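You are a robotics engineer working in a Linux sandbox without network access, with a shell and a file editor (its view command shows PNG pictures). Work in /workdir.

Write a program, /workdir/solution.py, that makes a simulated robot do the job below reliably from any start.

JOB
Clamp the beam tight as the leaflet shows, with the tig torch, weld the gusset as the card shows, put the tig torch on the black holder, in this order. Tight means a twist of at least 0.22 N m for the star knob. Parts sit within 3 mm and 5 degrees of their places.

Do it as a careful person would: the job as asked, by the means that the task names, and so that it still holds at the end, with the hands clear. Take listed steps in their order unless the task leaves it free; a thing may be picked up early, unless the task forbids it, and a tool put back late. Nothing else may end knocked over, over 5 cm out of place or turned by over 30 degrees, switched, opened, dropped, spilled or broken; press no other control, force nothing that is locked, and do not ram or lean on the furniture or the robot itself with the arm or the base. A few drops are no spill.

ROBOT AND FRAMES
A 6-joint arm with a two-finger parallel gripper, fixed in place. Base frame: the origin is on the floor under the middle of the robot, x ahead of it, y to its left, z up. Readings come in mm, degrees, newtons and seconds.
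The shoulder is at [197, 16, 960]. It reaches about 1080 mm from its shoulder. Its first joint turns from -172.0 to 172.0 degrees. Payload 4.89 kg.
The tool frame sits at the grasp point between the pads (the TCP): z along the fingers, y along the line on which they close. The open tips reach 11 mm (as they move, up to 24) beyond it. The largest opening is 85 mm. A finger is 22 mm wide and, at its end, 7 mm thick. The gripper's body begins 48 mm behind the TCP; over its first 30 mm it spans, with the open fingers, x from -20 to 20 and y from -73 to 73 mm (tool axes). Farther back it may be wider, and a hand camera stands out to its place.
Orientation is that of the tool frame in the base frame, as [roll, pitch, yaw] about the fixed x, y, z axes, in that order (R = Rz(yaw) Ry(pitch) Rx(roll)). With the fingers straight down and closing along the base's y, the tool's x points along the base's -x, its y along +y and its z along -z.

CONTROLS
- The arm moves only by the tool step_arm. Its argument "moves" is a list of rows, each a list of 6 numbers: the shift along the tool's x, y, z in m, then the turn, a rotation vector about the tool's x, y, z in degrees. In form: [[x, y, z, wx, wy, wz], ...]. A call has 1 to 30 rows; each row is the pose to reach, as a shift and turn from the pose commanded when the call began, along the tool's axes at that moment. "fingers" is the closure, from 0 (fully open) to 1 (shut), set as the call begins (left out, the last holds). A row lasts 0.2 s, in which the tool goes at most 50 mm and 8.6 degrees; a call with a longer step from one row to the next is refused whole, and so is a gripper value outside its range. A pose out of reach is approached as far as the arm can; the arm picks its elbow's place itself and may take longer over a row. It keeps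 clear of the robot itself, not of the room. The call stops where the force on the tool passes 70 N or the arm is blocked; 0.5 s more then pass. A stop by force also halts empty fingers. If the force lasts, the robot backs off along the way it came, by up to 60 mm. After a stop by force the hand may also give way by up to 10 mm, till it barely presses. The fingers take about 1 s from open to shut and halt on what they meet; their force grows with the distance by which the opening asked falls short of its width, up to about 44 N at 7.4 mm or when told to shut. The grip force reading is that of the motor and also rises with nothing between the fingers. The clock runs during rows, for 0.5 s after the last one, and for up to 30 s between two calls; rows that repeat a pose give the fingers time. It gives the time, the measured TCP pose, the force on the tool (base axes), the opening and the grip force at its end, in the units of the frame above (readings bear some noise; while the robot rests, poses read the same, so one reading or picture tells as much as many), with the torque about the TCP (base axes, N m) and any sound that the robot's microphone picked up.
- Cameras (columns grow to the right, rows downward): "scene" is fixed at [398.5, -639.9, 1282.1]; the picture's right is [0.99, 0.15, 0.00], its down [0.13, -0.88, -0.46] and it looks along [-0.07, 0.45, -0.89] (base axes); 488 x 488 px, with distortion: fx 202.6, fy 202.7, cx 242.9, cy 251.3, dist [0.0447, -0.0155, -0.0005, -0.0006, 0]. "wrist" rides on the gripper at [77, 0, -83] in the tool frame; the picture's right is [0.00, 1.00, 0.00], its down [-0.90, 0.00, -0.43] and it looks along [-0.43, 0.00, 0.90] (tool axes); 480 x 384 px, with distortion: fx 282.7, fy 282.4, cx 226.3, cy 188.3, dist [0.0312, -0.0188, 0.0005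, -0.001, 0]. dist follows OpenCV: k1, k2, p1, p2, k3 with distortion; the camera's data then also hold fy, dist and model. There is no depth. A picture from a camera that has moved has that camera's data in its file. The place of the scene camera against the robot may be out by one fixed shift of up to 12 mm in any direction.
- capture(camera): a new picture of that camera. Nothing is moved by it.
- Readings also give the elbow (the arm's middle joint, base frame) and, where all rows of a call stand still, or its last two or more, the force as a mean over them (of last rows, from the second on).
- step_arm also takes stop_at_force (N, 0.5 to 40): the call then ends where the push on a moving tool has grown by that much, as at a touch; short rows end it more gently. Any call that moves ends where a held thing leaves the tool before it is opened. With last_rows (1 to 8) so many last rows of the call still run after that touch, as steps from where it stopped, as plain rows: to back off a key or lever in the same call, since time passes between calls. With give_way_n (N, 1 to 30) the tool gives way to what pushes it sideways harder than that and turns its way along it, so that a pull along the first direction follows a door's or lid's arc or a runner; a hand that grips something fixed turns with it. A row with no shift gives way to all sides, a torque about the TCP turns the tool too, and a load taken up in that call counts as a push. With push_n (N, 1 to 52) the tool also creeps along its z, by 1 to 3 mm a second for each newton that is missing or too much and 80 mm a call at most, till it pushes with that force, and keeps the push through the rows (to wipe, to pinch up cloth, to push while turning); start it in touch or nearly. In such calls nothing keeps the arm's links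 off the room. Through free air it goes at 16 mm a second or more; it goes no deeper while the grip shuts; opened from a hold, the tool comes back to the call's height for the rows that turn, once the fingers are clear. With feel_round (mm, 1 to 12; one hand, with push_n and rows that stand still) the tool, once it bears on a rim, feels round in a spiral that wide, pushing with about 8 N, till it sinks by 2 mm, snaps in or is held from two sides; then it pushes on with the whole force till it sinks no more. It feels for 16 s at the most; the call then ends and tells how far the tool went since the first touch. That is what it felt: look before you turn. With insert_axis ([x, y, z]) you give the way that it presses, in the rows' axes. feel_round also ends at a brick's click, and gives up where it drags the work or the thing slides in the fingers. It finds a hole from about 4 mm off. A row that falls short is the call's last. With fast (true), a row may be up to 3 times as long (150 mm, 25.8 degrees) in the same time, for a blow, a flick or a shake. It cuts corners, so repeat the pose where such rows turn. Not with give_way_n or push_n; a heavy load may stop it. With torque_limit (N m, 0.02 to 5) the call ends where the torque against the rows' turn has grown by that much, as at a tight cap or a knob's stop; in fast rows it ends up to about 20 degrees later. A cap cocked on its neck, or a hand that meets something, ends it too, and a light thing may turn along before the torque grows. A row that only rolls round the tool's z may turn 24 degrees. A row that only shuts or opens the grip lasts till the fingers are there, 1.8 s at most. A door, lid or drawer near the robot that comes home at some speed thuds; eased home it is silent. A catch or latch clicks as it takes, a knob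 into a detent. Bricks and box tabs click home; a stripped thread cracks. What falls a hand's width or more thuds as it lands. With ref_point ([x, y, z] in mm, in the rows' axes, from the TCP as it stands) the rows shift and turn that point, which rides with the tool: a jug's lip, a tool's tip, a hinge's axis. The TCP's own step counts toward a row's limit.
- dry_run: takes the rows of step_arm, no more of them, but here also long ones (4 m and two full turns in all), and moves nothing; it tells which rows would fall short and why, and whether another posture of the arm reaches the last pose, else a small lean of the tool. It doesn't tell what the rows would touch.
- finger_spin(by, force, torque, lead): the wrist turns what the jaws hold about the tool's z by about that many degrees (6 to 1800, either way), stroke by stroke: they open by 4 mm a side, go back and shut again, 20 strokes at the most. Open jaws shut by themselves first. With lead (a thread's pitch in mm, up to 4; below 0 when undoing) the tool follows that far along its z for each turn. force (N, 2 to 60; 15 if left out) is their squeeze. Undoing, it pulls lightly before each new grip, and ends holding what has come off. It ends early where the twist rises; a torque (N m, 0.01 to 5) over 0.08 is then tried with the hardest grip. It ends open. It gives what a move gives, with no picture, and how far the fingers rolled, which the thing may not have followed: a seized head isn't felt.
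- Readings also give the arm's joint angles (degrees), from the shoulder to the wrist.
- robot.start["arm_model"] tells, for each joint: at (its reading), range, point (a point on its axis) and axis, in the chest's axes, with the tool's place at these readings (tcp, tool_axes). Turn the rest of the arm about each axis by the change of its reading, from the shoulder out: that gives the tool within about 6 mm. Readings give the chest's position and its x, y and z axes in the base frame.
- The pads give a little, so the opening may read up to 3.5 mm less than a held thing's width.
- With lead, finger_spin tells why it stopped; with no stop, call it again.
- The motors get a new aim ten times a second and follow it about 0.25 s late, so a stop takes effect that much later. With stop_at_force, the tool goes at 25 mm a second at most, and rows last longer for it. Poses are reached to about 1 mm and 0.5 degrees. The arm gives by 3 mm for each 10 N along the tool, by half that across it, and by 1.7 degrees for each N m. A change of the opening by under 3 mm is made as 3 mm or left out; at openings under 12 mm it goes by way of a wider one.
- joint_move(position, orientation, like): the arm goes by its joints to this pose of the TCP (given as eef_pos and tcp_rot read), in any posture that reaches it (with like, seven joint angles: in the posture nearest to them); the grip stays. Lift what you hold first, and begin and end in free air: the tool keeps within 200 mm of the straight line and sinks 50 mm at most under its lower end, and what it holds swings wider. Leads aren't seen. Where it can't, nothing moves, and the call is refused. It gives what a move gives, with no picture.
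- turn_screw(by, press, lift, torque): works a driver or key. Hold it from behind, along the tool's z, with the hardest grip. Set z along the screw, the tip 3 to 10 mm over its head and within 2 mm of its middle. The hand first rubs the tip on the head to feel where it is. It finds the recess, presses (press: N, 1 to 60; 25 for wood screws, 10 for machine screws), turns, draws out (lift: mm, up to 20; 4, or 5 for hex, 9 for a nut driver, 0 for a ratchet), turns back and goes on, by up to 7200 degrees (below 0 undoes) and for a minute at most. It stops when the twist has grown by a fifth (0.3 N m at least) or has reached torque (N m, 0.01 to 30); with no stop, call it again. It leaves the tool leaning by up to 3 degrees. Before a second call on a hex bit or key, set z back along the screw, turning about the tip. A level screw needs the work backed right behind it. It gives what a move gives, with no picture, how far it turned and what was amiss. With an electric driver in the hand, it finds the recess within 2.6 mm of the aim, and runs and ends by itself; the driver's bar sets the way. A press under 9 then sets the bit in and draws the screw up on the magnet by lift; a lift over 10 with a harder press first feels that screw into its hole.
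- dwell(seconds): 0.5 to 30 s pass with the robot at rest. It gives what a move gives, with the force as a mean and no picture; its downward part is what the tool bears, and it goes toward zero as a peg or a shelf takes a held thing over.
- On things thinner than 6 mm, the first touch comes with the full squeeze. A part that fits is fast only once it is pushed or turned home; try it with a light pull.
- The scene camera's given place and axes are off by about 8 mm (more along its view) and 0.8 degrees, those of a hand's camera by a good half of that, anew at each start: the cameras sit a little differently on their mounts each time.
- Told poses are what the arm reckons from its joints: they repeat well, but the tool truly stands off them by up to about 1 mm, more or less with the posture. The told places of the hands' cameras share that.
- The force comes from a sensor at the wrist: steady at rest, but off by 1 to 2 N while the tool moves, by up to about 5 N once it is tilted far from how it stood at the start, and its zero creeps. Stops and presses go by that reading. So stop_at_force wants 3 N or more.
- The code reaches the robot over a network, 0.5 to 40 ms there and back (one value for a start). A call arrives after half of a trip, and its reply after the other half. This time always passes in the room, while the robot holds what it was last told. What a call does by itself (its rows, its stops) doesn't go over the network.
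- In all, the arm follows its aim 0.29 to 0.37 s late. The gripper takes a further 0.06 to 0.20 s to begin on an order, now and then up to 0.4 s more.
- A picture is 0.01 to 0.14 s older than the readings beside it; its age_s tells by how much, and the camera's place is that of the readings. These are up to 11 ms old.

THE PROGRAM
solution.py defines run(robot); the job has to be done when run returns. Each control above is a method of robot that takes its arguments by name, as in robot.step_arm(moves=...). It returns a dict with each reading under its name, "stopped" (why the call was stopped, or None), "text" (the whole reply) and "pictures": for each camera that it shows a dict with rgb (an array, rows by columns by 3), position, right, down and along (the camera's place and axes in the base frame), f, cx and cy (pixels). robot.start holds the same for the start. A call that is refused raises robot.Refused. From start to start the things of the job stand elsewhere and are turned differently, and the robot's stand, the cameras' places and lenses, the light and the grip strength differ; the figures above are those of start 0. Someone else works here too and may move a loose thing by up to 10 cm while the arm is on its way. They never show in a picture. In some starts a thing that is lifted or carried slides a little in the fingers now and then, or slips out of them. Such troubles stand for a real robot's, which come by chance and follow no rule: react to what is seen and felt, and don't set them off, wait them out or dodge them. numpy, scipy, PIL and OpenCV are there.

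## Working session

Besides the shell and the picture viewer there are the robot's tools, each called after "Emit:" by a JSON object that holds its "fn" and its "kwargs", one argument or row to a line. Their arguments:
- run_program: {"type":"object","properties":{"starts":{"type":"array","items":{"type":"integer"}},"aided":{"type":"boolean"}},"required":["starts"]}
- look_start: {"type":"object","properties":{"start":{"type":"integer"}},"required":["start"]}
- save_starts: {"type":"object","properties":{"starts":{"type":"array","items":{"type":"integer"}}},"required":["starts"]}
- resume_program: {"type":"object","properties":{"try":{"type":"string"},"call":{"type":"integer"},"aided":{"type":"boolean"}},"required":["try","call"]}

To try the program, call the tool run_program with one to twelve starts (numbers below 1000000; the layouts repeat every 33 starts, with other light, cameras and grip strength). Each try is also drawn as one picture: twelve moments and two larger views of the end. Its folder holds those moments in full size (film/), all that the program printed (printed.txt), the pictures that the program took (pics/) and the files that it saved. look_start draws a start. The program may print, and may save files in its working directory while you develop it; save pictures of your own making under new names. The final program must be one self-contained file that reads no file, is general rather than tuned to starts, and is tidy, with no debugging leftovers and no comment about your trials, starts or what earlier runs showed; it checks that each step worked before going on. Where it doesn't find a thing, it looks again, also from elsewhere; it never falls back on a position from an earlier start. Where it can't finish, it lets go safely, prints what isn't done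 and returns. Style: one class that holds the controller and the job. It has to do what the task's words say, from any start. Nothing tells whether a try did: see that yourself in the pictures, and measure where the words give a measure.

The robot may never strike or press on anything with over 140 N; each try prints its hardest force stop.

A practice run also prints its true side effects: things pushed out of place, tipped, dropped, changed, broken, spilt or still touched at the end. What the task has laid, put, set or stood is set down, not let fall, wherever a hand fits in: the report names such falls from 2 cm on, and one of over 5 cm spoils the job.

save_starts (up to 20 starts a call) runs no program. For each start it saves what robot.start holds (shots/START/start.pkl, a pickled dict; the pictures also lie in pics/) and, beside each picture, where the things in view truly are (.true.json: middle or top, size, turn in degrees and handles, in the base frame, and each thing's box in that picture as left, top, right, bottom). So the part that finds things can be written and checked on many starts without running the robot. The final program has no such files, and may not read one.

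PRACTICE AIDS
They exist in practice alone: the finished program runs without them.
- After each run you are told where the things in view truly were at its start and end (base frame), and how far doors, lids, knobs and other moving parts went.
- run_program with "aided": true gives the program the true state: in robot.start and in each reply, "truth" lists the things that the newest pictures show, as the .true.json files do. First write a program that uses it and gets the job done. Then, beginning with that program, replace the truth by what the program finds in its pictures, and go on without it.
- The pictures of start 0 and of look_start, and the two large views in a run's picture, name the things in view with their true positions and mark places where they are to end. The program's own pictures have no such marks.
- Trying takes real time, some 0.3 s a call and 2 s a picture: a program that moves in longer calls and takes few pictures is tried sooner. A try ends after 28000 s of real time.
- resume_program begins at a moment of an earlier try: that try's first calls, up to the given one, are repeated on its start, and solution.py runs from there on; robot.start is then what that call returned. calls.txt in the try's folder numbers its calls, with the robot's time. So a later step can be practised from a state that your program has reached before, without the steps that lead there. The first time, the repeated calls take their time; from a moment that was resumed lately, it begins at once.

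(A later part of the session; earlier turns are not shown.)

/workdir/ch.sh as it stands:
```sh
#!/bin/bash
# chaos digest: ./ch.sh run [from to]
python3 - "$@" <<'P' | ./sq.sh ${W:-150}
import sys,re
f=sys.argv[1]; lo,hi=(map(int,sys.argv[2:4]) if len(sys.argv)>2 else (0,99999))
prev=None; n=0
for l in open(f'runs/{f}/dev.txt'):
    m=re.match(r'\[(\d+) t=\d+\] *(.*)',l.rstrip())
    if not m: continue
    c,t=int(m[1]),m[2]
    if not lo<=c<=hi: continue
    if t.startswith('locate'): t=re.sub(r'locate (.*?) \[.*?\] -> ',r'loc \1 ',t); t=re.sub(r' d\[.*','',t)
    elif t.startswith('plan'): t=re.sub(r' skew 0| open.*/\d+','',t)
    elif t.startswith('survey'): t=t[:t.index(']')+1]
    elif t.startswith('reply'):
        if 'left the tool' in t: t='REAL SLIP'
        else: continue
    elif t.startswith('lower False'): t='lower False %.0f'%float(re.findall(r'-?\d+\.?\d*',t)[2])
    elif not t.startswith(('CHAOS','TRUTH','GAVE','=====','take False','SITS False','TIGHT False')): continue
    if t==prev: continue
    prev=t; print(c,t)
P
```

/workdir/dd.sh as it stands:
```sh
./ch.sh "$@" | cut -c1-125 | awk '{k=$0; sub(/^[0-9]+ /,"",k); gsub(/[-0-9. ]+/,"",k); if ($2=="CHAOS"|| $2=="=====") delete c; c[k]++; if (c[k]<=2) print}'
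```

```bash
cd /workdir && W=175 ./dd.sh 027_start13 | sed -n '/flat bar/,$p'; echo; W=175 ./dd.sh 027_start19 | sed -n '/flat bar/,$p'; for s in 6 9 17 25; do echo "# $s"; W=175 ./dd.sh 027_start$s | sed -n '/= flat bar/,/= gusset/p'; done
```

```text
88 ===== flat bar [37.5 0 ]
88 plan flat bar [-119.9 -11.7 -16.4 13.2 0 ] c0.4 lean 0/0 0s
97 loc flat bar m1 [[-119.4, -11.6, -16.6, 13. , 0 ])]
97 plan flat bar [-119.4 -11.6 -16.6 13. 0 ] c0.4 lean 0/0 0s
105 CHAOS flat bar (0, 48)
118 loc flat bar WIDE upset [[-167.3, -23.5, -3. , 150.1, 85.5])]
118 TRUTH [([-156., -22., -2.]), 90)] est [-155. -21. -2.]
118 plan PARK [-161.5 20. 2. 180. 90. ] flat bar [-167.3 -23.5 -3. 150.1 85.5] c0.4 lean 5/4 0s
126 loc flat bar m1 upset [[-167.3, -23.6, -2.4, -69.3, 89.4])]
126 TRUTH [([-156., -22., -2.]), 90)] est [-155. -21. -2.]
126 plan PARK [-161.5 20. 2. 0 90. ] flat bar [-167.3 -23.6 -2.4 -69.3 89.4] c0.3 lean 1/4 0s
155 loc flat bar WIDE upset [[-148.5, 20.3, -18. , 0 , 0 ])]
155 TRUTH [] est [-149. 20. -6.]
155 plan flat bar [-148.5 20.3 -18. 0 0. ] c1.2 lean 0/0 0s
163 loc flat bar m1 upset [[-148.2, 20.3, -18. , -0.1, 0 ])]
163 TRUTH [] est [-148. 20. -6.]
163 plan flat bar [-148.2 20.3 -18. -0.1 0 ] c1.2 lean 0/0 0s
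176 lower False 15
195 lower False 23
304 ===== gusset [8.5 0 ]
304 plan gusset [-126.4 254.4 -18. 76.6 0 ] c0.4 lean 0/0 0s
312 CHAOS gusset spin
325 loc gusset m1 upset [[-126.1, 255. , -18. , 76.6, 0 ])]
325 TRUTH [([-126., 254., -5.]), 0)] est [-126. 255. -5.]
325 plan gusset [-126.1 255. -18. 76.6 0 ] c0.4 lean 0/0 0s
340 ===== strap [8.5 -105. ]
340 plan strap [-22.7 -251.7 -18. 96.4 0 ] c0.3 lean 0/0 0s
349 CHAOS strap (0, 62)
362 loc strap WIDE upset [[-21.9, -252.6, -18.7, -84.6, 0.3])]
362 TRUTH [([-23., -253., -12.]), 0), ([86., -240., -12.]), 0)] est [-22. -253. -13.]
362 plan strap [-21.9 -252.6 -18.7 -84.6 0.3] c0.1 lean 0/0 0s
370 loc strap m1 upset [[-22. , -252.5, -18. , 95.5, 0 ])]
370 TRUTH [([-23., -253., -12.]), 0), ([86., -240., -12.]), 0)] est [-22. -253. -12.]
370 plan strap [-22. -252.5 -18. 95.5 0 ] c0.3 lean 0/0 0s
385 ===== strap [8.5 105. ]
385 plan strap [86.6 -239.4 -18. 163.8 0 ] c2.2 lean 30/30 0s
390 loc strap m1 [[86.8, -239.4, -18. , 163.9, 0 ])]
390 plan strap [86.8 -239.4 -18. 163.9 0 ] c2.2 lean 30/30 0s
405 ===== weld
410 loc tig torch m1 [[-156.6, -311.7, 60. , 0.1, 0 ])]
410 TRUTH [([-157., -298., 47.]), 0)] est [-157. -296. 47.]
418 CHAOS tig torch way
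430 loc tig torch WIDE upset [[-100.1, -98.4, 7.8, -23.2, 82.2])]
430 TRUTH [([-88., -84., 6.]), 79)] est [-87. -83. 7.]
438 loc tig torch m1 upset [[-100.2, -98.7, 8.4, -19.2, 78.5])]
438 TRUTH [([-88., -84., 6.]), 79)] est [-88. -83. 7.]
438 ===== tig torch [-156.5 -312. ]
438 plan PARK [-156.5 -312. 68. 0 35. ] tig torch [-100.2 -98.7 8.4 -19.2 78.5] c8.6 lean 23/58 6s
461 loc tig torch m1 upset [[-158.7, -311.3, 66.3, 0.1, 31.3])]
461 TRUTH [([-153., -298., 55.]), 31)] est [-152. -296. 55.]
461 plan tig torch [-158.7 -311.3 66.3 0.1 31.3] c3.0 lean 31/0 0s
481 loc tig torch m1 [[-156.2, -312.1, 59.8, -0.2, 0 ])]
481 TRUTH [([-156., -299., 47.]), 0)] est [-156. -297. 47.]

95 ===== flat bar [37.5 0 ]
95 plan flat bar [-126.2 19.9 -14. -179.9 0 ] c0.1 lean 0/0 0s
104 loc flat bar m1 [[-126.7, 20.3, -13.7, 180. , 0 ])]
104 plan flat bar [-126.7 20.3 -13.7 180. 0 ] c0.1 lean 0/0 0s
112 CHAOS flat bar (0, 48)
125 loc flat bar WIDE upset [[-107.6, 21.1, -12.4, 0 , 90. ])]
125 TRUTH [([-93., 19., -13.]), 90)] est [-95. 21. -12.]
125 plan PARK [-60. 350. -18. 7.6 0 ] pin [-124.6 215.8 -18. 7.6 0 ] c0.3 lean 0/0 1s
144 loc pin m1 [[-60.2, 349.7, -18. , 7.6, 0 ])]
144 GAVE UP no flat bar is to be had
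144 ===== gusset [8.5 0 ]
144 plan gusset [-171.6 321.6 -18. 95. 0 ] c0.4 lean 0/0 0s
153 CHAOS gusset spin
165 loc gusset m1 upset [[-171.4, 322.3, -18. , 94.8, 0 ])]
165 TRUTH [([-170., 321., -4.]), 0)] est [-171. 322. -5.]
165 plan gusset [-171.4 322.3 -18. 94.8 0 ] c0.4 lean 0/0 0s
180 ===== strap [8.5 -105. ]
180 plan strap [46.7 -250.2 -18. 42.3 0 ] c0.1 lean 0/0 0s
188 CHAOS strap (0, 62)
201 loc strap WIDE upset [[57.7, -250.3, -7. , 53.6, 90. ])]
201 TRUTH [([-59., -263., -11.]), 0), ([62., -246., -6.]), 90)] est [61. -245. -7.]
201 plan strap [-59.3 -261.6 -18. 72.5 0 ] c0.3 lean 0/0 0s
216 ===== strap [8.5 105. ]
216 plan PARK [27.3 -283.7 -9.6 53.6 50. ] strap [57.7 -250.3 -7. 53.6 90. ] c4.1 lean 8/41 3s
225 loc strap m1 upset [[57.9, -250.1, -7. , 53.6, 90. ])]
225 TRUTH [([62., -246., -6.]), 90)] est [61. -245. -7.]
225 plan PARK [27.3 -283.7 -9.6 53.6 50. ] strap [57.9 -250.1 -7. 53.6 90. ] c4.1 lean 8/41 2s
248 loc strap WIDE upset [[25.7, -284.9, -18.5, -126.1, 0.7])]
248 TRUTH [([26., -285., -11.]), 0)] est [26. -285. -12.]
248 plan strap [25.7 -284.9 -18.5 -126.1 0.7] c0.1 lean 1/0 0s
256 loc strap m1 upset [[25.8, -284.6, -18. , 53.9, 0 ])]
256 plan strap [25.8 -284.6 -18. 53.9 0 ] c0.4 lean 0/0 0s
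271 ===== weld
276 loc tig torch m1 [[-156.7, -311.8, 60.1, 0 , 0 ])]
276 TRUTH [([-156., -298., 48.]), 0)] est [-157. -296. 47.]
284 CHAOS tig torch way
296 loc tig torch WIDE upset [[-68.7, -49.9, 15.6, 9. , 57.9])]
296 TRUTH [([-80., -38., 10.]), 58)] est [-82. -36. 9.]
304 loc tig torch m1 upset [[-68.7, -49.9, 15.2, 9.5, 57.8])]
304 TRUTH [([-80., -38., 10.]), 58)] est [-82. -36. 9.]
304 ===== tig torch [-156.5 -312. ]
304 plan PARK [-156.5 -312. 68. 0 35. ] tig torch [-68.7 -49.9 15.2 9.5 57.8] c6.3 lean 32/55 1s
327 loc tig torch m1 upset [[-156.3, -312.6, 67.7, -2.5, 36.7])]
327 TRUTH [([-163., -299., 58.]), 37)] est [-164. -297. 57.]
327 plan tig torch [-156.3 -312.6 67.7 -2.5 36.7] c3.9 lean 37/2 0s
347 loc tig torch m1 [[-157.4, -312.3, 60. , -0.2, 0 ])]
347 TRUTH [([-157., -299., 48.]), 0)] est [-157. -297. 47.]
# 6
87 ===== flat bar [37.5 0 ]
87 plan flat bar [-177.4 158. -18. 2.8 0 ] c0.3 lean 0/0 0s
96 loc flat bar m1 [[-178.3, 158.4, -18. , 2.9, 0 ])]
96 plan flat bar [-178.3 158.4 -18. 2.9 0 ] c0.3 lean 0/0 0s
104 CHAOS flat bar (0, 48)
117 loc flat bar WIDE upset [[-192.2, 157.7, -18. , 3. , 0 ])]
117 TRUTH [([-193., 158., -6.]), 0)] est [-192. 158. -5.]
117 plan flat bar [-192.2 157.7 -18. 3. 0 ] c0.3 lean 0/0 0s
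125 loc flat bar m1 upset [[-192.2, 157.9, -18. , 3. , 0 ])]
125 TRUTH [([-193., 158., -6.]), 0)] est [-192. 158. -6.]
125 plan flat bar [-192.2 157.9 -18. 3. 0 ] c0.3 lean 0/0 0s
140 ===== gusset [8.5 0 ]
# 9
89 ===== flat bar [37.5 0 ]
89 plan flat bar [-126.8 19.9 -15. -180. 0 ] c0.2 lean 0/0 0s
98 loc flat bar m1 [[-126.5, 20.2, -13.3, 180. , 0 ])]
98 plan flat bar [-126.5 20.2 -13.3 180. 0 ] c0.2 lean 0/0 0s
106 CHAOS flat bar (0, 48)
119 loc flat bar WIDE upset [[-100.4, 20.7, -16.5, 1.8, 0 ])]
119 TRUTH [([-100., 20., -6.]), 0)] est [-100. 21. -4.]
119 plan flat bar [-100.4 20.7 -16.5 1.8 0 ] c2.1 lean 0/0 2s
127 loc flat bar m1 upset [[-99.9, 20.7, -18. , 1.7, 0 ])]
127 TRUTH [([-100., 20., -6.]), 0)] est [-100. 21. -6.]
127 plan flat bar [-99.9 20.7 -18. 1.7 0 ] c2.5 lean 0/0 1s
142 ===== gusset [8.5 0 ]
# 17
87 ===== flat bar [37.5 0 ]
87 plan flat bar [-222.9 -26.2 -18. 0.2 0 ] c0.3 lean 0/0 0s
96 loc flat bar m1 [[-222.5, -25.8, -18. , 0.4, 0 ])]
96 plan flat bar [-222.5 -25.8 -18. 0.4 0 ] c0.3 lean 0/0 0s
104 CHAOS flat bar (0, 48)
117 loc flat bar WIDE upset [[-232.3, -25.6, -18. , -179.8, 0 ])]
117 TRUTH [([-233., -27., -6.]), 0)] est [-232. -26. -6.]
117 plan flat bar [-232.3 -25.6 -18. -179.8 0 ] c0.1 lean 0/0 0s
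125 loc flat bar m1 upset [[-232.3, -25.6, -18. , 0.1, 0 ])]
125 TRUTH [([-233., -27., -6.]), 0)] est [-232. -26. -6.]
125 plan flat bar [-232.3 -25.6 -18. 0.1 0 ] c0.3 lean 0/0 0s
140 ===== gusset [8.5 0 ]
# 25
87 ===== flat bar [37.5 0 ]
87 plan flat bar [-126.6 19.9 -14.4 -179.9 0 ] c0.2 lean 0/0 0s
96 loc flat bar m1 [[-126.3, 20.3, -13.5, 180. , 0 ])]
96 plan flat bar [-126.3 20.3 -13.5 180. 0 ] c0.2 lean 0/0 0s
104 CHAOS flat bar (0, 48)
117 loc flat bar WIDE upset [[-90. , 22.6, -18.2, -177.6, 1.6])]
117 TRUTH [([-91., 23., -5.]), 180)] est [-90. 23. -6.]
117 plan flat bar [-90. 22.6 -18.2 -177.6 1.6] c7.4 lean 2/0 8s
125 loc flat bar m1 upset [[-90.4, 22.4, -18. , 2.4, 0 ])]
125 TRUTH [([-91., 23., -5.]), 180)] est [-90. 22. -6.]
125 plan flat bar [-90.4 22.4 -18. 2.4 0 ] c7.5 lean 0/0 6s
140 ===== gusset [8.5 0 ]
```

```bash
cd /workdir && wc -l src/*.py && cat mk.sh && cat src/d_job.py
```

```text
   223 src/a_geom.py
   202 src/b2_cell.py
   105 src/b_arm.py
   258 src/c2_find.py
   197 src/c_see.py
   786 src/d_job.py
   109 src/d_job0.py
   242 src/d_job1.py
   103 src/dev.py
    29 src/explore1.py
    13 src/run1.py
    23 src/run2.py
    30 src/run3.py
    22 src/run4.py
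    58 src/run5.py
    29 src/x1.py
    17 src/x2.py
    18 src/x3.py
    48 src/x4.py
     2 src/x5.py
     4 src/z_main.py
  2518 total
#!/bin/bash
cd /workdir/src; cat a_geom.py b_arm.py b2_cell.py c_see.py c2_find.py d_job.py "$@" > ../solution.py; cd ..; python3 -c "import solution"


# -------------------------------------------------------------------------------------- the job

CAMERA = np.array([77.0, 0.0, -83.0])
SIGHT = unit([-0.25, 0.0, 0.97])
HOVER = 42.0
SEARCH_AREA = (-262, 215, -500, 590)
PROBES = [(0, 0)] + [radius * way for radius, count in ((1.6, 4), (3.2, 8)) for way in circle(1, count)]
TIGHT, PITCH = 0.36, 1.25
SEAM_X, SEAM_Z, SEAM_ENDS = -16.0, 25.0, (-45.5, 46.5)
SEAM_MARKS = np.arange(-42.0, 43.0, 2.0)
ARC_GAP, WELD_STEP = 3.2, 1.25


def area_round(point, radius):
    """The part of the bench within a square round a point."""
    sides = np.add.outer(point[:2], (-radius, radius)).ravel()
    return np.clip(sides, np.repeat(SEARCH_AREA[::2], 2), np.repeat(SEARCH_AREA[1::2], 2))


def torch_at(y, height, inset=0.0):
    """The torch's pose with its tip over a point of the seam, or inset from it toward the gusset."""
    return shift(*(SEAM_X + inset, y, SEAM_Z + height) - TORCH_HEAD[:3, 3])


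INSPECTION = torch_at(52, 45, -35)


class WeldJob:
    """Holds the arm's state and what is known of the bench, and does the job."""

    def __init__(self, robot):
        self.robot, self.reply = robot, robot.start
        self.frame = np.eye(4)
        self.aim = self.tool()
        self.opening = FULL_OPENING
        self.mounts, self.correction, self.margin, self.grey = [], np.eye(4), 20, np.ones(3)
        self.fixed, self.loose, self.seated, self.load = [], [], [], None
        self.setbacks, self.surveys_left = [], 4

    # ---- moving

    def tool(self):
        pose = shift(*self.reply["eef_pos"])
        pose[:3, :3] = Rotation.from_euler("xyz", self.reply["tcp_rot"], degrees=True).as_matrix()
        return inv(self.frame) @ pose

    def joints(self, pose):
        return joints_for(self.frame @ pose)

    def send(self, poses, **options):
        """Goes through the poses, one a row, and tells whether it got to the last."""
        for first in range(0, len(poses), 30):
            batch = poses[first:first + 30]
            rows = [(twist(inv(self.aim) @ p) * [0.001, 0.001, 0.001, 1, 1, 1]).tolist() for p in batch]
            self.reply = self.robot.step_arm(moves=rows, **options)
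            if self.reply["stopped"] or "out of reach" in self.reply["text"]:
                self.aim = self.tool()
                return False
            self.aim = mean_pose([batch[-1], self.tool()])
        return True

    def glide(self, goal, step=20.0):
        """Moves straight to a pose, by about step mm a row."""
        return self.send(line(self.aim, goal, step))

    def rise(self, height, step=15.0):
        return self.glide(shift(z=height) @ self.aim if self.load else withdrawn(self.aim, height), step)

    def feel(self, goal, step, force):
        """Moves straight to a pose till the tool meets something, and tells whether it got there."""
        start = self.aim
        if self.send(line(start, goal, step), stop_at_force=force):
            return True
        if "row's line" in self.reply["text"]:
            way = twist(inv(start) @ goal)
            share = twist(inv(start) @ self.tool())[:3] @ way[:3] / (way[:3] @ way[:3])
            self.aim = start @ untwist(share * way)
        return False

    def fingers(self, opening):
        """Opens the fingers that far; 0 shuts them on what is between them."""
        aim = self.aim
        if self.send([aim], fingers=float(np.clip(1 - opening / FULL_OPENING, 0, 1))):
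            self.aim = aim
        self.opening = opening or self.reply["width"]

    def things(self, but=None):
        return [t for t in self.loose + self.seated if t is not but]

    def obstacles(self, but=None):
        return self.fixed + [t.body for t in self.things(but)]

    def room(self, tool, opening, shapes):
        """How much room hand and arm have in a pose; below 0 where it is blocked or out of reach."""
        q = self.joints(tool)
        if q is None:
            return -99.0
        if not shapes:
            return 30.0
        balls, bottom = apply(inv(self.frame), posture(q)[1]), apply(tool, hand_points(round(opening)))[:, 2].min()
        if q[0] < LEAST_PAN or bottom < BENCH + 1.4 or balls[:, 2].min() < BENCH + 70:
            return -1.0
        return min(hand_clearance(tool, opening, shapes), clearance(balls, shapes, ARM_RADIUS))

    def headroom(self, tool, opening, shapes):
        """How much room hand and arm have on the way down to a pose."""
        return min(*(self.room(withdrawn(tool, z), opening, shapes) for z in (20, HOVER)),
                   *(hand_clearance(shift(z=z) @ withdrawn(tool, HOVER), opening, shapes) for z in (28, 58)))

    def carried_points(self):
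        return apply(self.load.hold, self.load.kind.shape.samples[::3, :3]) if self.load else np.zeros((0, 3))

    def raised(self, pose, level):
        """The pose lifted till hand and load are above a level, and drawn in or righted as far as reach needs."""
        bottom = apply(pose, np.vstack([hand_points(round(self.opening)), self.carried_points()]))[:, 2].min()
        pose = shift(z=max(level - bottom, 0)) @ pose
        inward, righting = turn(z=self.radial(pose[:3, 3]))[:3, 0] * -10, twist(aligning(pose[:3, 2], -UP))
        poses = (shift(*inward * k) @ about(pose[:3, 3], untwist(righting * share)) @ pose for share in (0, 0.3, 1) for k in range(12))
        return next((p for p in poses if self.joints(p) is not None), None)

    def swing(self, start, goal):
        """The poses on the way from one pose to another as the joints turn evenly."""
        first, last = self.joints(start), self.joints(goal)
        pace = 28 if self.load else 44
        count = int(max(np.abs(last - first).max() / 8, apart(start, goal)[0] / pace)) + 1
        while True:
            poses = [inv(self.frame) @ posture(q)[0] for q in np.linspace(first, last, count + 1)]
            if all((apart(a, b) < (pace, 8)).all() for a, b in zip(poses, poses[1:])):
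                return poses
            count += 1 + count // 8

    def route(self, goal, least=0):
        """The lowest way to a pose that keeps clear of everything: up, across and down. None if there is none."""
        shapes, carried = self.obstacles(), self.carried_points()

        def free(poses, margin):
            return all(self.room(p, self.opening, shapes) > margin and clearance(apply(p, carried), shapes) > margin for p in poses)

        for level in (30, 45, 60, 80, 110, 140, 190, 260, 330):
            start, end = self.raised(self.aim, level), self.raised(goal, level)
            if level < least or start is None or end is None:
                continue
            across, down = self.swing(start, end), line(end, goal, 20)
            if free(across + [mean_pose(pair) for pair in zip(across, across[1:])], 10) and free(down, 0):
                return line(self.aim, start, 20) + across[1:] + down + [goal]
        return None

    def travel(self, goal, opening=None):
        """Goes to a pose, and tells whether it got there with what it holds.

        The fingers narrow before the way and widen after it. After a stop the arm tries a higher way, gently.
        """
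        if opening is not None and opening < self.opening:
            self.fingers(opening)
        for least, options in ((0, {}), (140, {"stop_at_force": 15})):
            poses = self.route(goal, least)
            if poses is None:
                break
            arrived = self.send(poses, **options)
            if self.dropped():
                return False
            if arrived:
                if opening is not None and opening > self.opening:
                    self.fingers(opening)
                return True
            self.rise(25)
        if self.load:
            raise RuntimeError(f"there is no free way for the {self.load.kind.name}")
        return False

    # ---- looking

    def look(self):
        picture = self.robot.capture(camera="wrist")["pictures"]["wrist"]
        told = shift(*picture["position"])
        told[:3, :3] = Rotation.from_matrix(np.array([picture[k] for k in ("right", "down", "along")]).T).as_matrix()
        told = inv(self.frame) @ told
        self.mounts.append(inv(self.tool()) @ told)
        image = straightened(picture)
        view = Record(image=image, edges=image, f=picture["f"], centre=np.array([picture["cx"], picture["cy"]]),
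                      pose=told @ self.correction, tool=told @ inv(mean_pose(self.mounts[:40])), opening=self.reply["width"])
        view.free = free_mask(view, self.margin)
        return view

    def radial(self, point):
        """The heading that points from the shoulder to a point."""
        out = np.asarray(point) - apply(inv(self.frame), SHOULDER)
        return np.degrees(np.arctan2(out[1], out[0]))

    def viewpoint(self, point, distance, heading=None, lean=10):
        """A free pose from which the camera sees a point, as near to the heading and lean as can be."""
        heading = self.radial(point) if heading is None else heading
        options = [(abs(tip) + abs(off) / 2 + more / 3, distance + more, heading + off, lean + tip)
                   for tip in range(-70, 31, 10) for off in (0, -30, 30, -60, 60, -90, 90, -135, 135, 180)
                   for more in (0, 50, 110, 200)]
        shapes = self.obstacles()
        for _, away, toward, slant in sorted(options):
            pose = hand(*point, toward, slant) @ shift(*(-away * SIGHT - CAMERA))
            if -52 < slant < 45 and self.joints(shift(z=30) @ pose) is not None and self.room(pose, FULL_OPENING, shapes) > 20:
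                return pose
        return None

    def look_at(self, *targets):
        """Takes a picture of each target (point, distance, heading, lean) that can be seen."""
        poses = [self.viewpoint(*target) for target in targets]
        return [self.look() for pose in poses if pose is not None and self.travel(pose, FULL_OPENING)]

    def find_jig(self):
        bearing = self.radial(self.aim[:3, 3])
        for radius, heading in product((720, 560, 880), sorted((0, -25, 25, -50, 50), key=lambda h: abs(h - bearing))):
            point = apply(flat(SHOULDER[0], 0, 760, heading), (radius, 0, 0))
            for needed, distance in ((3, 420), (6, 380)):
                found = [jig_from_spots(ring_spots(view, point), view.pose[:3, 3])
                         for view in self.look_at((point, distance, heading))]
                jig, count = found[0] if found else (None, 0)
                if count >= 5:
                    yield jig
                if count < needed:
                    break
                point, heading = jig[:3, 3], yaw_of(jig)

    def move_frame(self, pose):
        self.frame, self.aim = self.frame @ pose, inv(pose) @ self.aim

    def calibrate(self):
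        """Makes the jig the frame of all poses, and finds how the camera sits on its mount."""
        for jig in self.find_jig():
            self.move_frame(jig)
            self.fixed = FIXTURES + SURROUNDINGS + [placed(TORCH, TORCH_HOME)]
            views = self.look_at(*(((x, y, 0), *rest) for x, y, *rest in (
                (-10, 140, 300, -90, 0), (-35, 145, 165, -90, 0), (-35, 145, 165, 0, 0), (-10, 140, 215, 0, 25),
                (-35, 145, 165, 90, 0), (-10, 0, 330, 90, -10), (-35, -145, 165, 90, 0), (-35, -145, 165, 0, 0),
                (-10, -140, 215, 0, -25), (-35, -145, 165, -90, 0))))
            found = calibrated(views)
            if found and found.error < 0.6:
                self.move_frame(found.jig)
                self.correction, self.margin = found.mount, 4
                self.fixed, self.loose = FIXTURES + SURROUNDINGS, [thing(TORCHES, TORCH_HOME)]
                for view in views:
                    view.pose, view.tool = inv(found.jig) @ view.pose @ found.mount, inv(found.jig) @ view.tool
                    view.free = free_mask(view, self.margin)
                return views
            self.move_frame(inv(jig))
            self.fixed = []
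        raise RuntimeError("the jig wasn't found")

    def missing(self):
        """The kinds of the parts whose whereabouts aren't known, one entry for each part."""
        return [k for k in (*KIT, TORCHES) for _ in range(len(k.places) - sum(t.kind is k for t in self.things()))]

    def scan(self, area, rows, columns, distance, slant=0):
        """Takes pictures all over an area of the bench."""
        xs, ys = (lo + (np.arange(n) + 0.5) / n * (hi - lo) for lo, hi, n in zip(area[::2], area[1::2], (rows, columns)))
        points = [(x, y, BENCH) for k, x in enumerate(xs) for y in ys[::-1 if k % 2 else 1]]
        return self.look_at(*((p, distance, self.radial(p) + slant, 10 - abs(slant) / 3) for p in points))

    def survey(self, views=(), upset=False):
        """Looks over the whole bench for the missing parts; again and from elsewhere if some stay missing."""
        views = list(views)
        for columns, distance, slant, anywhere in ((7, 300, 0, upset), (8, 230, 50, upset), (6, 260, -50, True)):
            views += self.scan(SEARCH_AREA, 3, columns, distance, slant)
            if not views:
                raise RuntimeError("the camera can't be brought over the bench")
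            self.grey = bench_grey(views)
            self.loose += find_parts(views, SEARCH_AREA, self.missing(), self.things(), self.grey, anywhere)
            if not self.missing():
                return

    def account_for(self, of_kind):
        """Looks over the whole bench if a part of this kind has gone missing."""
        if of_kind in self.missing() and self.surveys_left:
            self.surveys_left -= 1
            self.survey(upset=True)
        if of_kind in self.missing():
            raise RuntimeError(f"a {of_kind.name} isn't to be found")

    def close_views(self, part, count):
        """Takes count pictures of a part from near by: of both ends of a long one, and low into the ends of a rib."""
        middle = middle_of(part)
        if part.kind.long:
            across = self.radial(middle) + wrap(yaw_of(part.pose) - self.radial(middle), 180)
            return self.look_at(*((apply(part.pose, (0, y, 12)), 185, across + side, lean)
                                  for y in (-140, 140) for side, lean in ((-35, -8), (35, 30))))
        sides = [(self.radial(middle) + side, lean) for side, lean in ((-70, -12), (70, -12), (0, -20), (0, 35))[:count]]
        if part.kind is RIBS and part.upset:
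            along = yaw_of(part.pose @ turn(z=90))
< truncated lines 314-506 >
...ol" not in self.reply["text"]:
            return False
        of_kind, pose, self.load = self.load.kind, self.tool() @ self.load.hold, None
        print(f"The {of_kind.name} slipped out of the fingers.")
        self.opening = self.reply["width"]
        self.rise(HOVER)
        falling = (thing(of_kind, shift(z=-3 * k) @ pose, upset=True) for k in range(300))
        self.loose.append(next(t for t in falling if lowest(of_kind.shape, t.pose) < BENCH + 2 or overlap(t, self.obstacles()) > 0))
        self.locate(self.loose[-1])
        return True

    def take(self, plan):
        """Takes a part up, after a last look at it. If that fails, it is located anew."""
        part, grip = plan.part, plan.grip
        if not self.travel(withdrawn(grip.tool, HOVER), plan.opening):
            self.setbacks.append(grip.tool)
            return False
        fit = self.sight(part, leeway(part.kind, part.pose))
        distance, angle = apart(fit.pose, part.pose)
        still_there = fit.sure and distance < 3.5 and angle * part.kind.reach < 250
        if still_there or part.measured > 1:
            tool = fit.pose @ inv(part.pose) @ grip.tool if still_there and not (part.kind.long or fallen(part.pose)) else grip.tool
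            self.glide(withdrawn(tool, HOVER - 12))
            self.feel(tool, 4, 7)
            if apart(self.tool(), tool)[0] < 3:
                self.fingers(0)
                if abs(self.reply["width"] - grip.width) < 3:
                    x, _, z = (inv(self.tool()) @ tool)[:3, 3]
                    self.load = Record(kind=part.kind, hold=shift(x, 0, z) @ grip.hold, width=self.reply["width"])
                    self.load.marks = None if part.kind.long else landmarks(self.look(), part.kind.shape, self.load.hold)
                    self.forget(part)
                    self.rise(32, 8)
                    return not self.dropped()
                self.fingers(plan.opening)
            self.setbacks.append(tool)
            self.rise(HOVER)
        self.locate(part)
        return False

    def drag(self, plan):
        """Presses on a part with the shut fingertips, slides it along the bench and locates it anew."""
        part = plan.part
        if self.travel(shift(z=HOVER) @ plan.start, 0):
            self.glide(shift(z=10) @ plan.start)
            self.feel(shift(z=-4) @ plan.start, 2, 4)
            if abs((self.tool() - plan.start)[2, 3]) < 2.5:
                self.send(line(self.aim, shift(*(plan.end - plan.start)[:3, 3]) @ self.aim, 4), push_n=9, stop_at_force=20)
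                self.forget(part)
                part = thing(part.kind, shift(*(self.tool() - plan.start)[:2, 3]) @ part.pose, part.upset)
                self.loose.append(part)
            self.rise(HOVER)
        self.locate(part)

    def stand_up(self, bar):
        """Pushes the foot of a bar that leans on the side of its rack, till it stands on edge."""
        starts = [hand(RACK_SIDE - 44, bar.pose[1, 3], BENCH + 2 + tip_depth(0), heading) for heading in (0, 180)]
        start = next((pose for pose in starts if self.room(pose, 0, self.obstacles(but=bar)) > 2), None)
        if start is not None and self.travel(shift(z=HOVER) @ start, 0):
            if self.feel(start, 4, 5):
                self.feel(shift(x=27) @ start, 2, 20)
                self.glide(shift(x=-8) @ self.aim, 4)
            self.rise(HOVER)

    def sight(self, part, spread):
        """Fits a part to one new picture."""
        view = self.look()
        view = dimmed(view) if part.kind is PINS and fallen(part.pose) else view
        return examine([view], part.kind, part.pose, spread, self.obstacles(but=part), self.grey)

    def slid(self):
        """Looks whether the load has slid between the pads, and if so allows for it."""
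        load = self.load
        slide = slide_in_hand(self.look(), load.marks) if load.marks else None
        if slide is not None:
            load.hold, load.marks.hold = slide @ load.hold, slide @ load.marks.hold
        return slide is not None

    def over(self, place, height):
        """The tool's pose that holds the load at a height above a place."""
        return shift(z=height) @ place @ inv(self.load.hold)

    def height(self, place):
        return (self.tool() @ self.load.hold)[2, 3] - place[2, 3]

    def lower(self, place, enough):
        """Lowers the load till it bears, giving way to the sides; tells whether it got near enough to its place."""
        goal = self.over(place, -4)
        for _ in range(5):
            before = self.height(place)
            self.feel(goal, 1.5, 6)
            if self.height(place) < enough or self.height(place) > before - 0.6:
                break
            goal = shift(z=-4 - self.height(place)) @ self.tool()
        return self.height(place) < enough

    def release(self, plan):
        """Lets go of the load and draws the hand up."""
        part = thing(self.load.kind, plan.place, plan.parking and plan.part.upset)
        self.load = None
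        self.fingers(max(plan.release, self.reply["width"]))
        self.rise(HOVER, 8)
        return part

    def put(self, plan):
        """Brings the load to its place and sets it down. Gives the part, or None if it was lost on the way."""
        of_kind, place = self.load.kind, plan.place
        entry = 4 if plan.parking and of_kind is not TORCHES else of_kind.entry
        if not self.travel(self.over(place, entry + 12)):
            return None
        self.slid()
        enough = 12 if plan.parking or of_kind is KNOBS else min(entry / 2, 4)
        for x, y in PROBES:
            self.glide(self.over(shift(x, y) @ place, entry + 3), 8)
            down = self.lower(shift(x, y) @ place, enough)
            if self.dropped():
                return None
            if down or of_kind is PINS and self.height(place) < 8:
                break
            self.rise(entry + 3 - self.height(place), 8)
        else:
            if not plan.parking:
                self.setbacks.append(self.over(place, 0))
                return self.put_aside()
            self.lower(place, enough)
        plan.parking = plan.parking or of_kind is KNOBS and not self.tighten(place)
        return self.release(plan)

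    def put_aside(self):
        """Lays the load on the open bench; the torch goes back on its holder."""
        part = thing(self.load.kind, self.tool() @ self.load.hold, upset=self.load.kind is not TORCHES)
        grip = Record(tool=self.tool(), hold=self.load.hold, width=self.load.width, cost=0, taking=(0, self.opening))
        spots = chain(*(islice(self.free_spots(part, rest), 200) for rest in landings(part)[::-1]))
        for place in TORCHES.places if part.kind is TORCHES else spots:
            plan = self.plan(part, [grip], [place], self.obstacles(), parking=True)
            if plan:
                part = self.put(plan)
                self.loose += [part] if part else []
                return None
        raise RuntimeError(f"there is no room to lay the {part.kind.name} down")

    def tighten(self, place):
        """Runs the held knob down its stud till the twist says that it is tight, and tells whether it did."""
        self.send([self.aim] * 3, push_n=15, feel_round=4)
        upright = self.over(place, self.height(place))
        for _ in range(4):
            self.reply = self.robot.finger_spin(by=1080, force=25, torque=TIGHT, lead=PITCH)
            self.aim = self.tool()
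            if "rose to the torque" in (self.reply["stopped"] or ""):
                return True
            drop = self.reply.get("fingers rolled", 0) / 360 * PITCH
            upright = shift(z=-drop) @ about(place[:3, 3], turn(z=yaw_of(self.aim) - yaw_of(upright))) @ upright
            self.glide(upright)
        return False

    def sits(self, part):
        """Looks whether a part that was just let go sits in its place."""
        if part.kind is KNOBS:
            view = self.look()
            fit = max((examine([view], KNOBS, shift(z=z) @ part.pose @ turn(z=yaw), [0.4, 0.4, 2, 0, 0, 10], self.fixed, self.grey)
                       for z in (0, 3, 6) for yaw in (0, 20, 40)), key=lambda f: f.support)
            return fit.support > 0.35 and fit.pose[2, 3] < part.pose[2, 3] + 2
        fit = self.sight(part, leeway(part.kind, part.pose))
        if fit.support < 0.45 or (apart(fit.pose, part.pose) > (2.2, 3)).any():
            fit = refined(self.close_views(part, 4), part.kind, part.pose, self.obstacles(), self.grey)
        return fit.support > 0.42 and (apart(fit.pose, part.pose) < (2.6, 4)).all()

    def install(self, of_kind, place):
        """Brings one part of a kind to a place in the jig."""
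        for _ in range(30):
            self.account_for(of_kind)
            plan = self.next_move(of_kind, place)
            if plan is None:
                raise RuntimeError(f"no {of_kind.name} is to be had")
            if not plan.part.measured and (plan.part.kind.long or plan.part.upset or fallen(plan.part.pose) or plan.cost > 1.5):
                self.locate(plan.part)
                continue
            if plan.grip is None:
                self.drag(plan)
                continue
            part = self.put(plan) if self.take(plan) else None
            if part and not plan.parking and self.sits(part):
                self.seated.append(part)
                return
            if part:
                part.upset = part.upset or not plan.parking
                self.loose.append(part)
                if any(part.pose is pose for pose in BARS.props):
                    self.stand_up(part)
                self.locate(part)
        raise RuntimeError(f"the {of_kind.name} wouldn't go into its place")

    # ---- the job

    def clamp(self):
        """Builds the beam in the leaflet's order, the places farthest from the arm first."""
        shoulder = inv(self.frame) @ shift(*SHOULDER)
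        for of_kind in KIT:
            for place in sorted(of_kind.places, key=lambda p: -apart(p, shoulder)[0]):
                self.install(of_kind, place)

    def plan_welding(self, torch):
        """A grip on the torch with which the arm reaches the whole seam and the holder, camera toward the head if it can."""
        stations = [torch_at(SEAM_ENDS[0], 0), torch_at(SEAM_ENDS[1], 0), INSPECTION]
        for options in ([g for g in grips(torch) if g.hold[0, 1] > 0.9], grips(torch)):
            options = [g for g in options if all(self.joints(p @ inv(g.hold)) is not None for p in stations)]
            plan = self.plan(torch, options, [TORCH_HOME], self.obstacles(but=torch))
            if plan:
                return plan
        raise RuntimeError("the tig torch can't be taken")

    def seam_brightness(self):
        """How bright the seam is at each of its marks, against the steel beside it."""
        view = self.look()
        strips = [[(SEAM_X + x, y, SEAM_Z) for y in SEAM_MARKS] for x in (-1, 0, 1, -9, 7)]
        light = sample(view.image, project(view, strips)).mean(2)
        return light[:3].mean(0) / light[3:].mean(0)

    def touch(self, y, inset):
        """Lowers the tip onto the gusset's edge by small steps. Gives the height at which it bears, or None."""
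        forces = []
        for height in (16, 13, 10, 8, 6, *range(4, -7, -1)):
            self.send([self.over(torch_at(y, height, inset), 0)] * 4)
            forces.append(self.reply.get("mean force", self.reply["wrist_force"])[2])
            if forces[-1] > np.median(forces) + 1.1:
                return self.height(torch_at(y, 0))
        return None

    def run_bead(self, first, last, attempt):
        """Touches the seam, lifts the tip, leads it from first to last and lifts it away.

        Tells whether it did. A torch that seems to have slid in the fingers is at first not used.
        """
        y, inset, wary = min(first + 2.5 + attempt, last - 4), 2 + attempt / 4, attempt < 2
        if not self.travel(self.over(torch_at(y, 16, inset), 0)) or self.slid() and wary:
            return False
        level = self.touch(y, inset)
        rows = []
        if level is not None and not (wary and abs(level) > 3):
            lifted, start, end = (self.over(torch_at(at, level + ARC_GAP), 0) for at in (y - 1, first, last))
            rows = [lifted] + line(lifted, start, WELD_STEP) + line(start, end, WELD_STEP) + [end]
        away = rows[-1] if rows else self.aim
        self.send(rows + [shift(z=15) @ away, shift(z=30) @ away])
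        return not self.dropped() and bool(rows)

    def take_torch(self):
        for _ in range(8):
            self.account_for(TORCHES)
            torch = next(t for t in self.loose if t.kind is TORCHES)
            if not torch.measured:
                self.locate(torch)
            elif (apart(torch.pose, TORCH_HOME) > (5, 8)).any():
                self.install(TORCHES, TORCH_HOME)
                self.loose.append(self.seated.pop())
            else:
                plan = self.plan_welding(torch)
                if self.take(plan):
                    return plan
        raise RuntimeError("the tig torch couldn't be taken")

    def weld(self):
        """Welds the seam, and goes again over any stretch that a picture shows to be bare."""
        plan, before, attempt = None, None, 0
        for _ in range(14):
            plan = plan if self.load else self.take_torch()
            if not self.travel(self.over(INSPECTION, 0)):
                continue
            brightness = self.seam_brightness()
            before = brightness if before is None else before
            bare = SEAM_MARKS[brightness < before + 0.15]
            if not len(bare):
                return plan
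            if attempt == 6:
                break
            if not self.run_bead(max(bare[0] - 6, SEAM_ENDS[0]), min(bare[-1] + 6, SEAM_ENDS[1]), attempt) and self.load:
                self.put_aside()
            attempt += 1
        raise RuntimeError("the seam couldn't be welded")

    def put_torch_back(self, plan):
        torch = self.put(plan)
        if torch and self.sits(torch):
            self.seated.append(torch)
        else:
            self.loose += [torch] if torch else []
            self.install(TORCHES, TORCH_HOME)

    def let_go(self):
        """Lays down what is held, and lifts the hand clear."""
        if self.load:
            self.put_aside()
        self.fingers(FULL_OPENING)
        self.rise(90)

    def run(self):
        steps = ["clamping the beam", "welding the gusset", "putting the tig torch on its holder"]
        try:
            self.survey(self.calibrate())
            self.clamp()
            steps.pop(0)
            plan = self.weld()
            steps.pop(0)
            self.put_torch_back(plan)
            print("The beam is clamped, the gusset is welded and the tig torch is on its holder.")
        except (RuntimeError, self.robot.Refused) as trouble:
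            print(f"Stopped because {trouble}. Not done: {', '.join(steps)}.")
        self.let_go()
```

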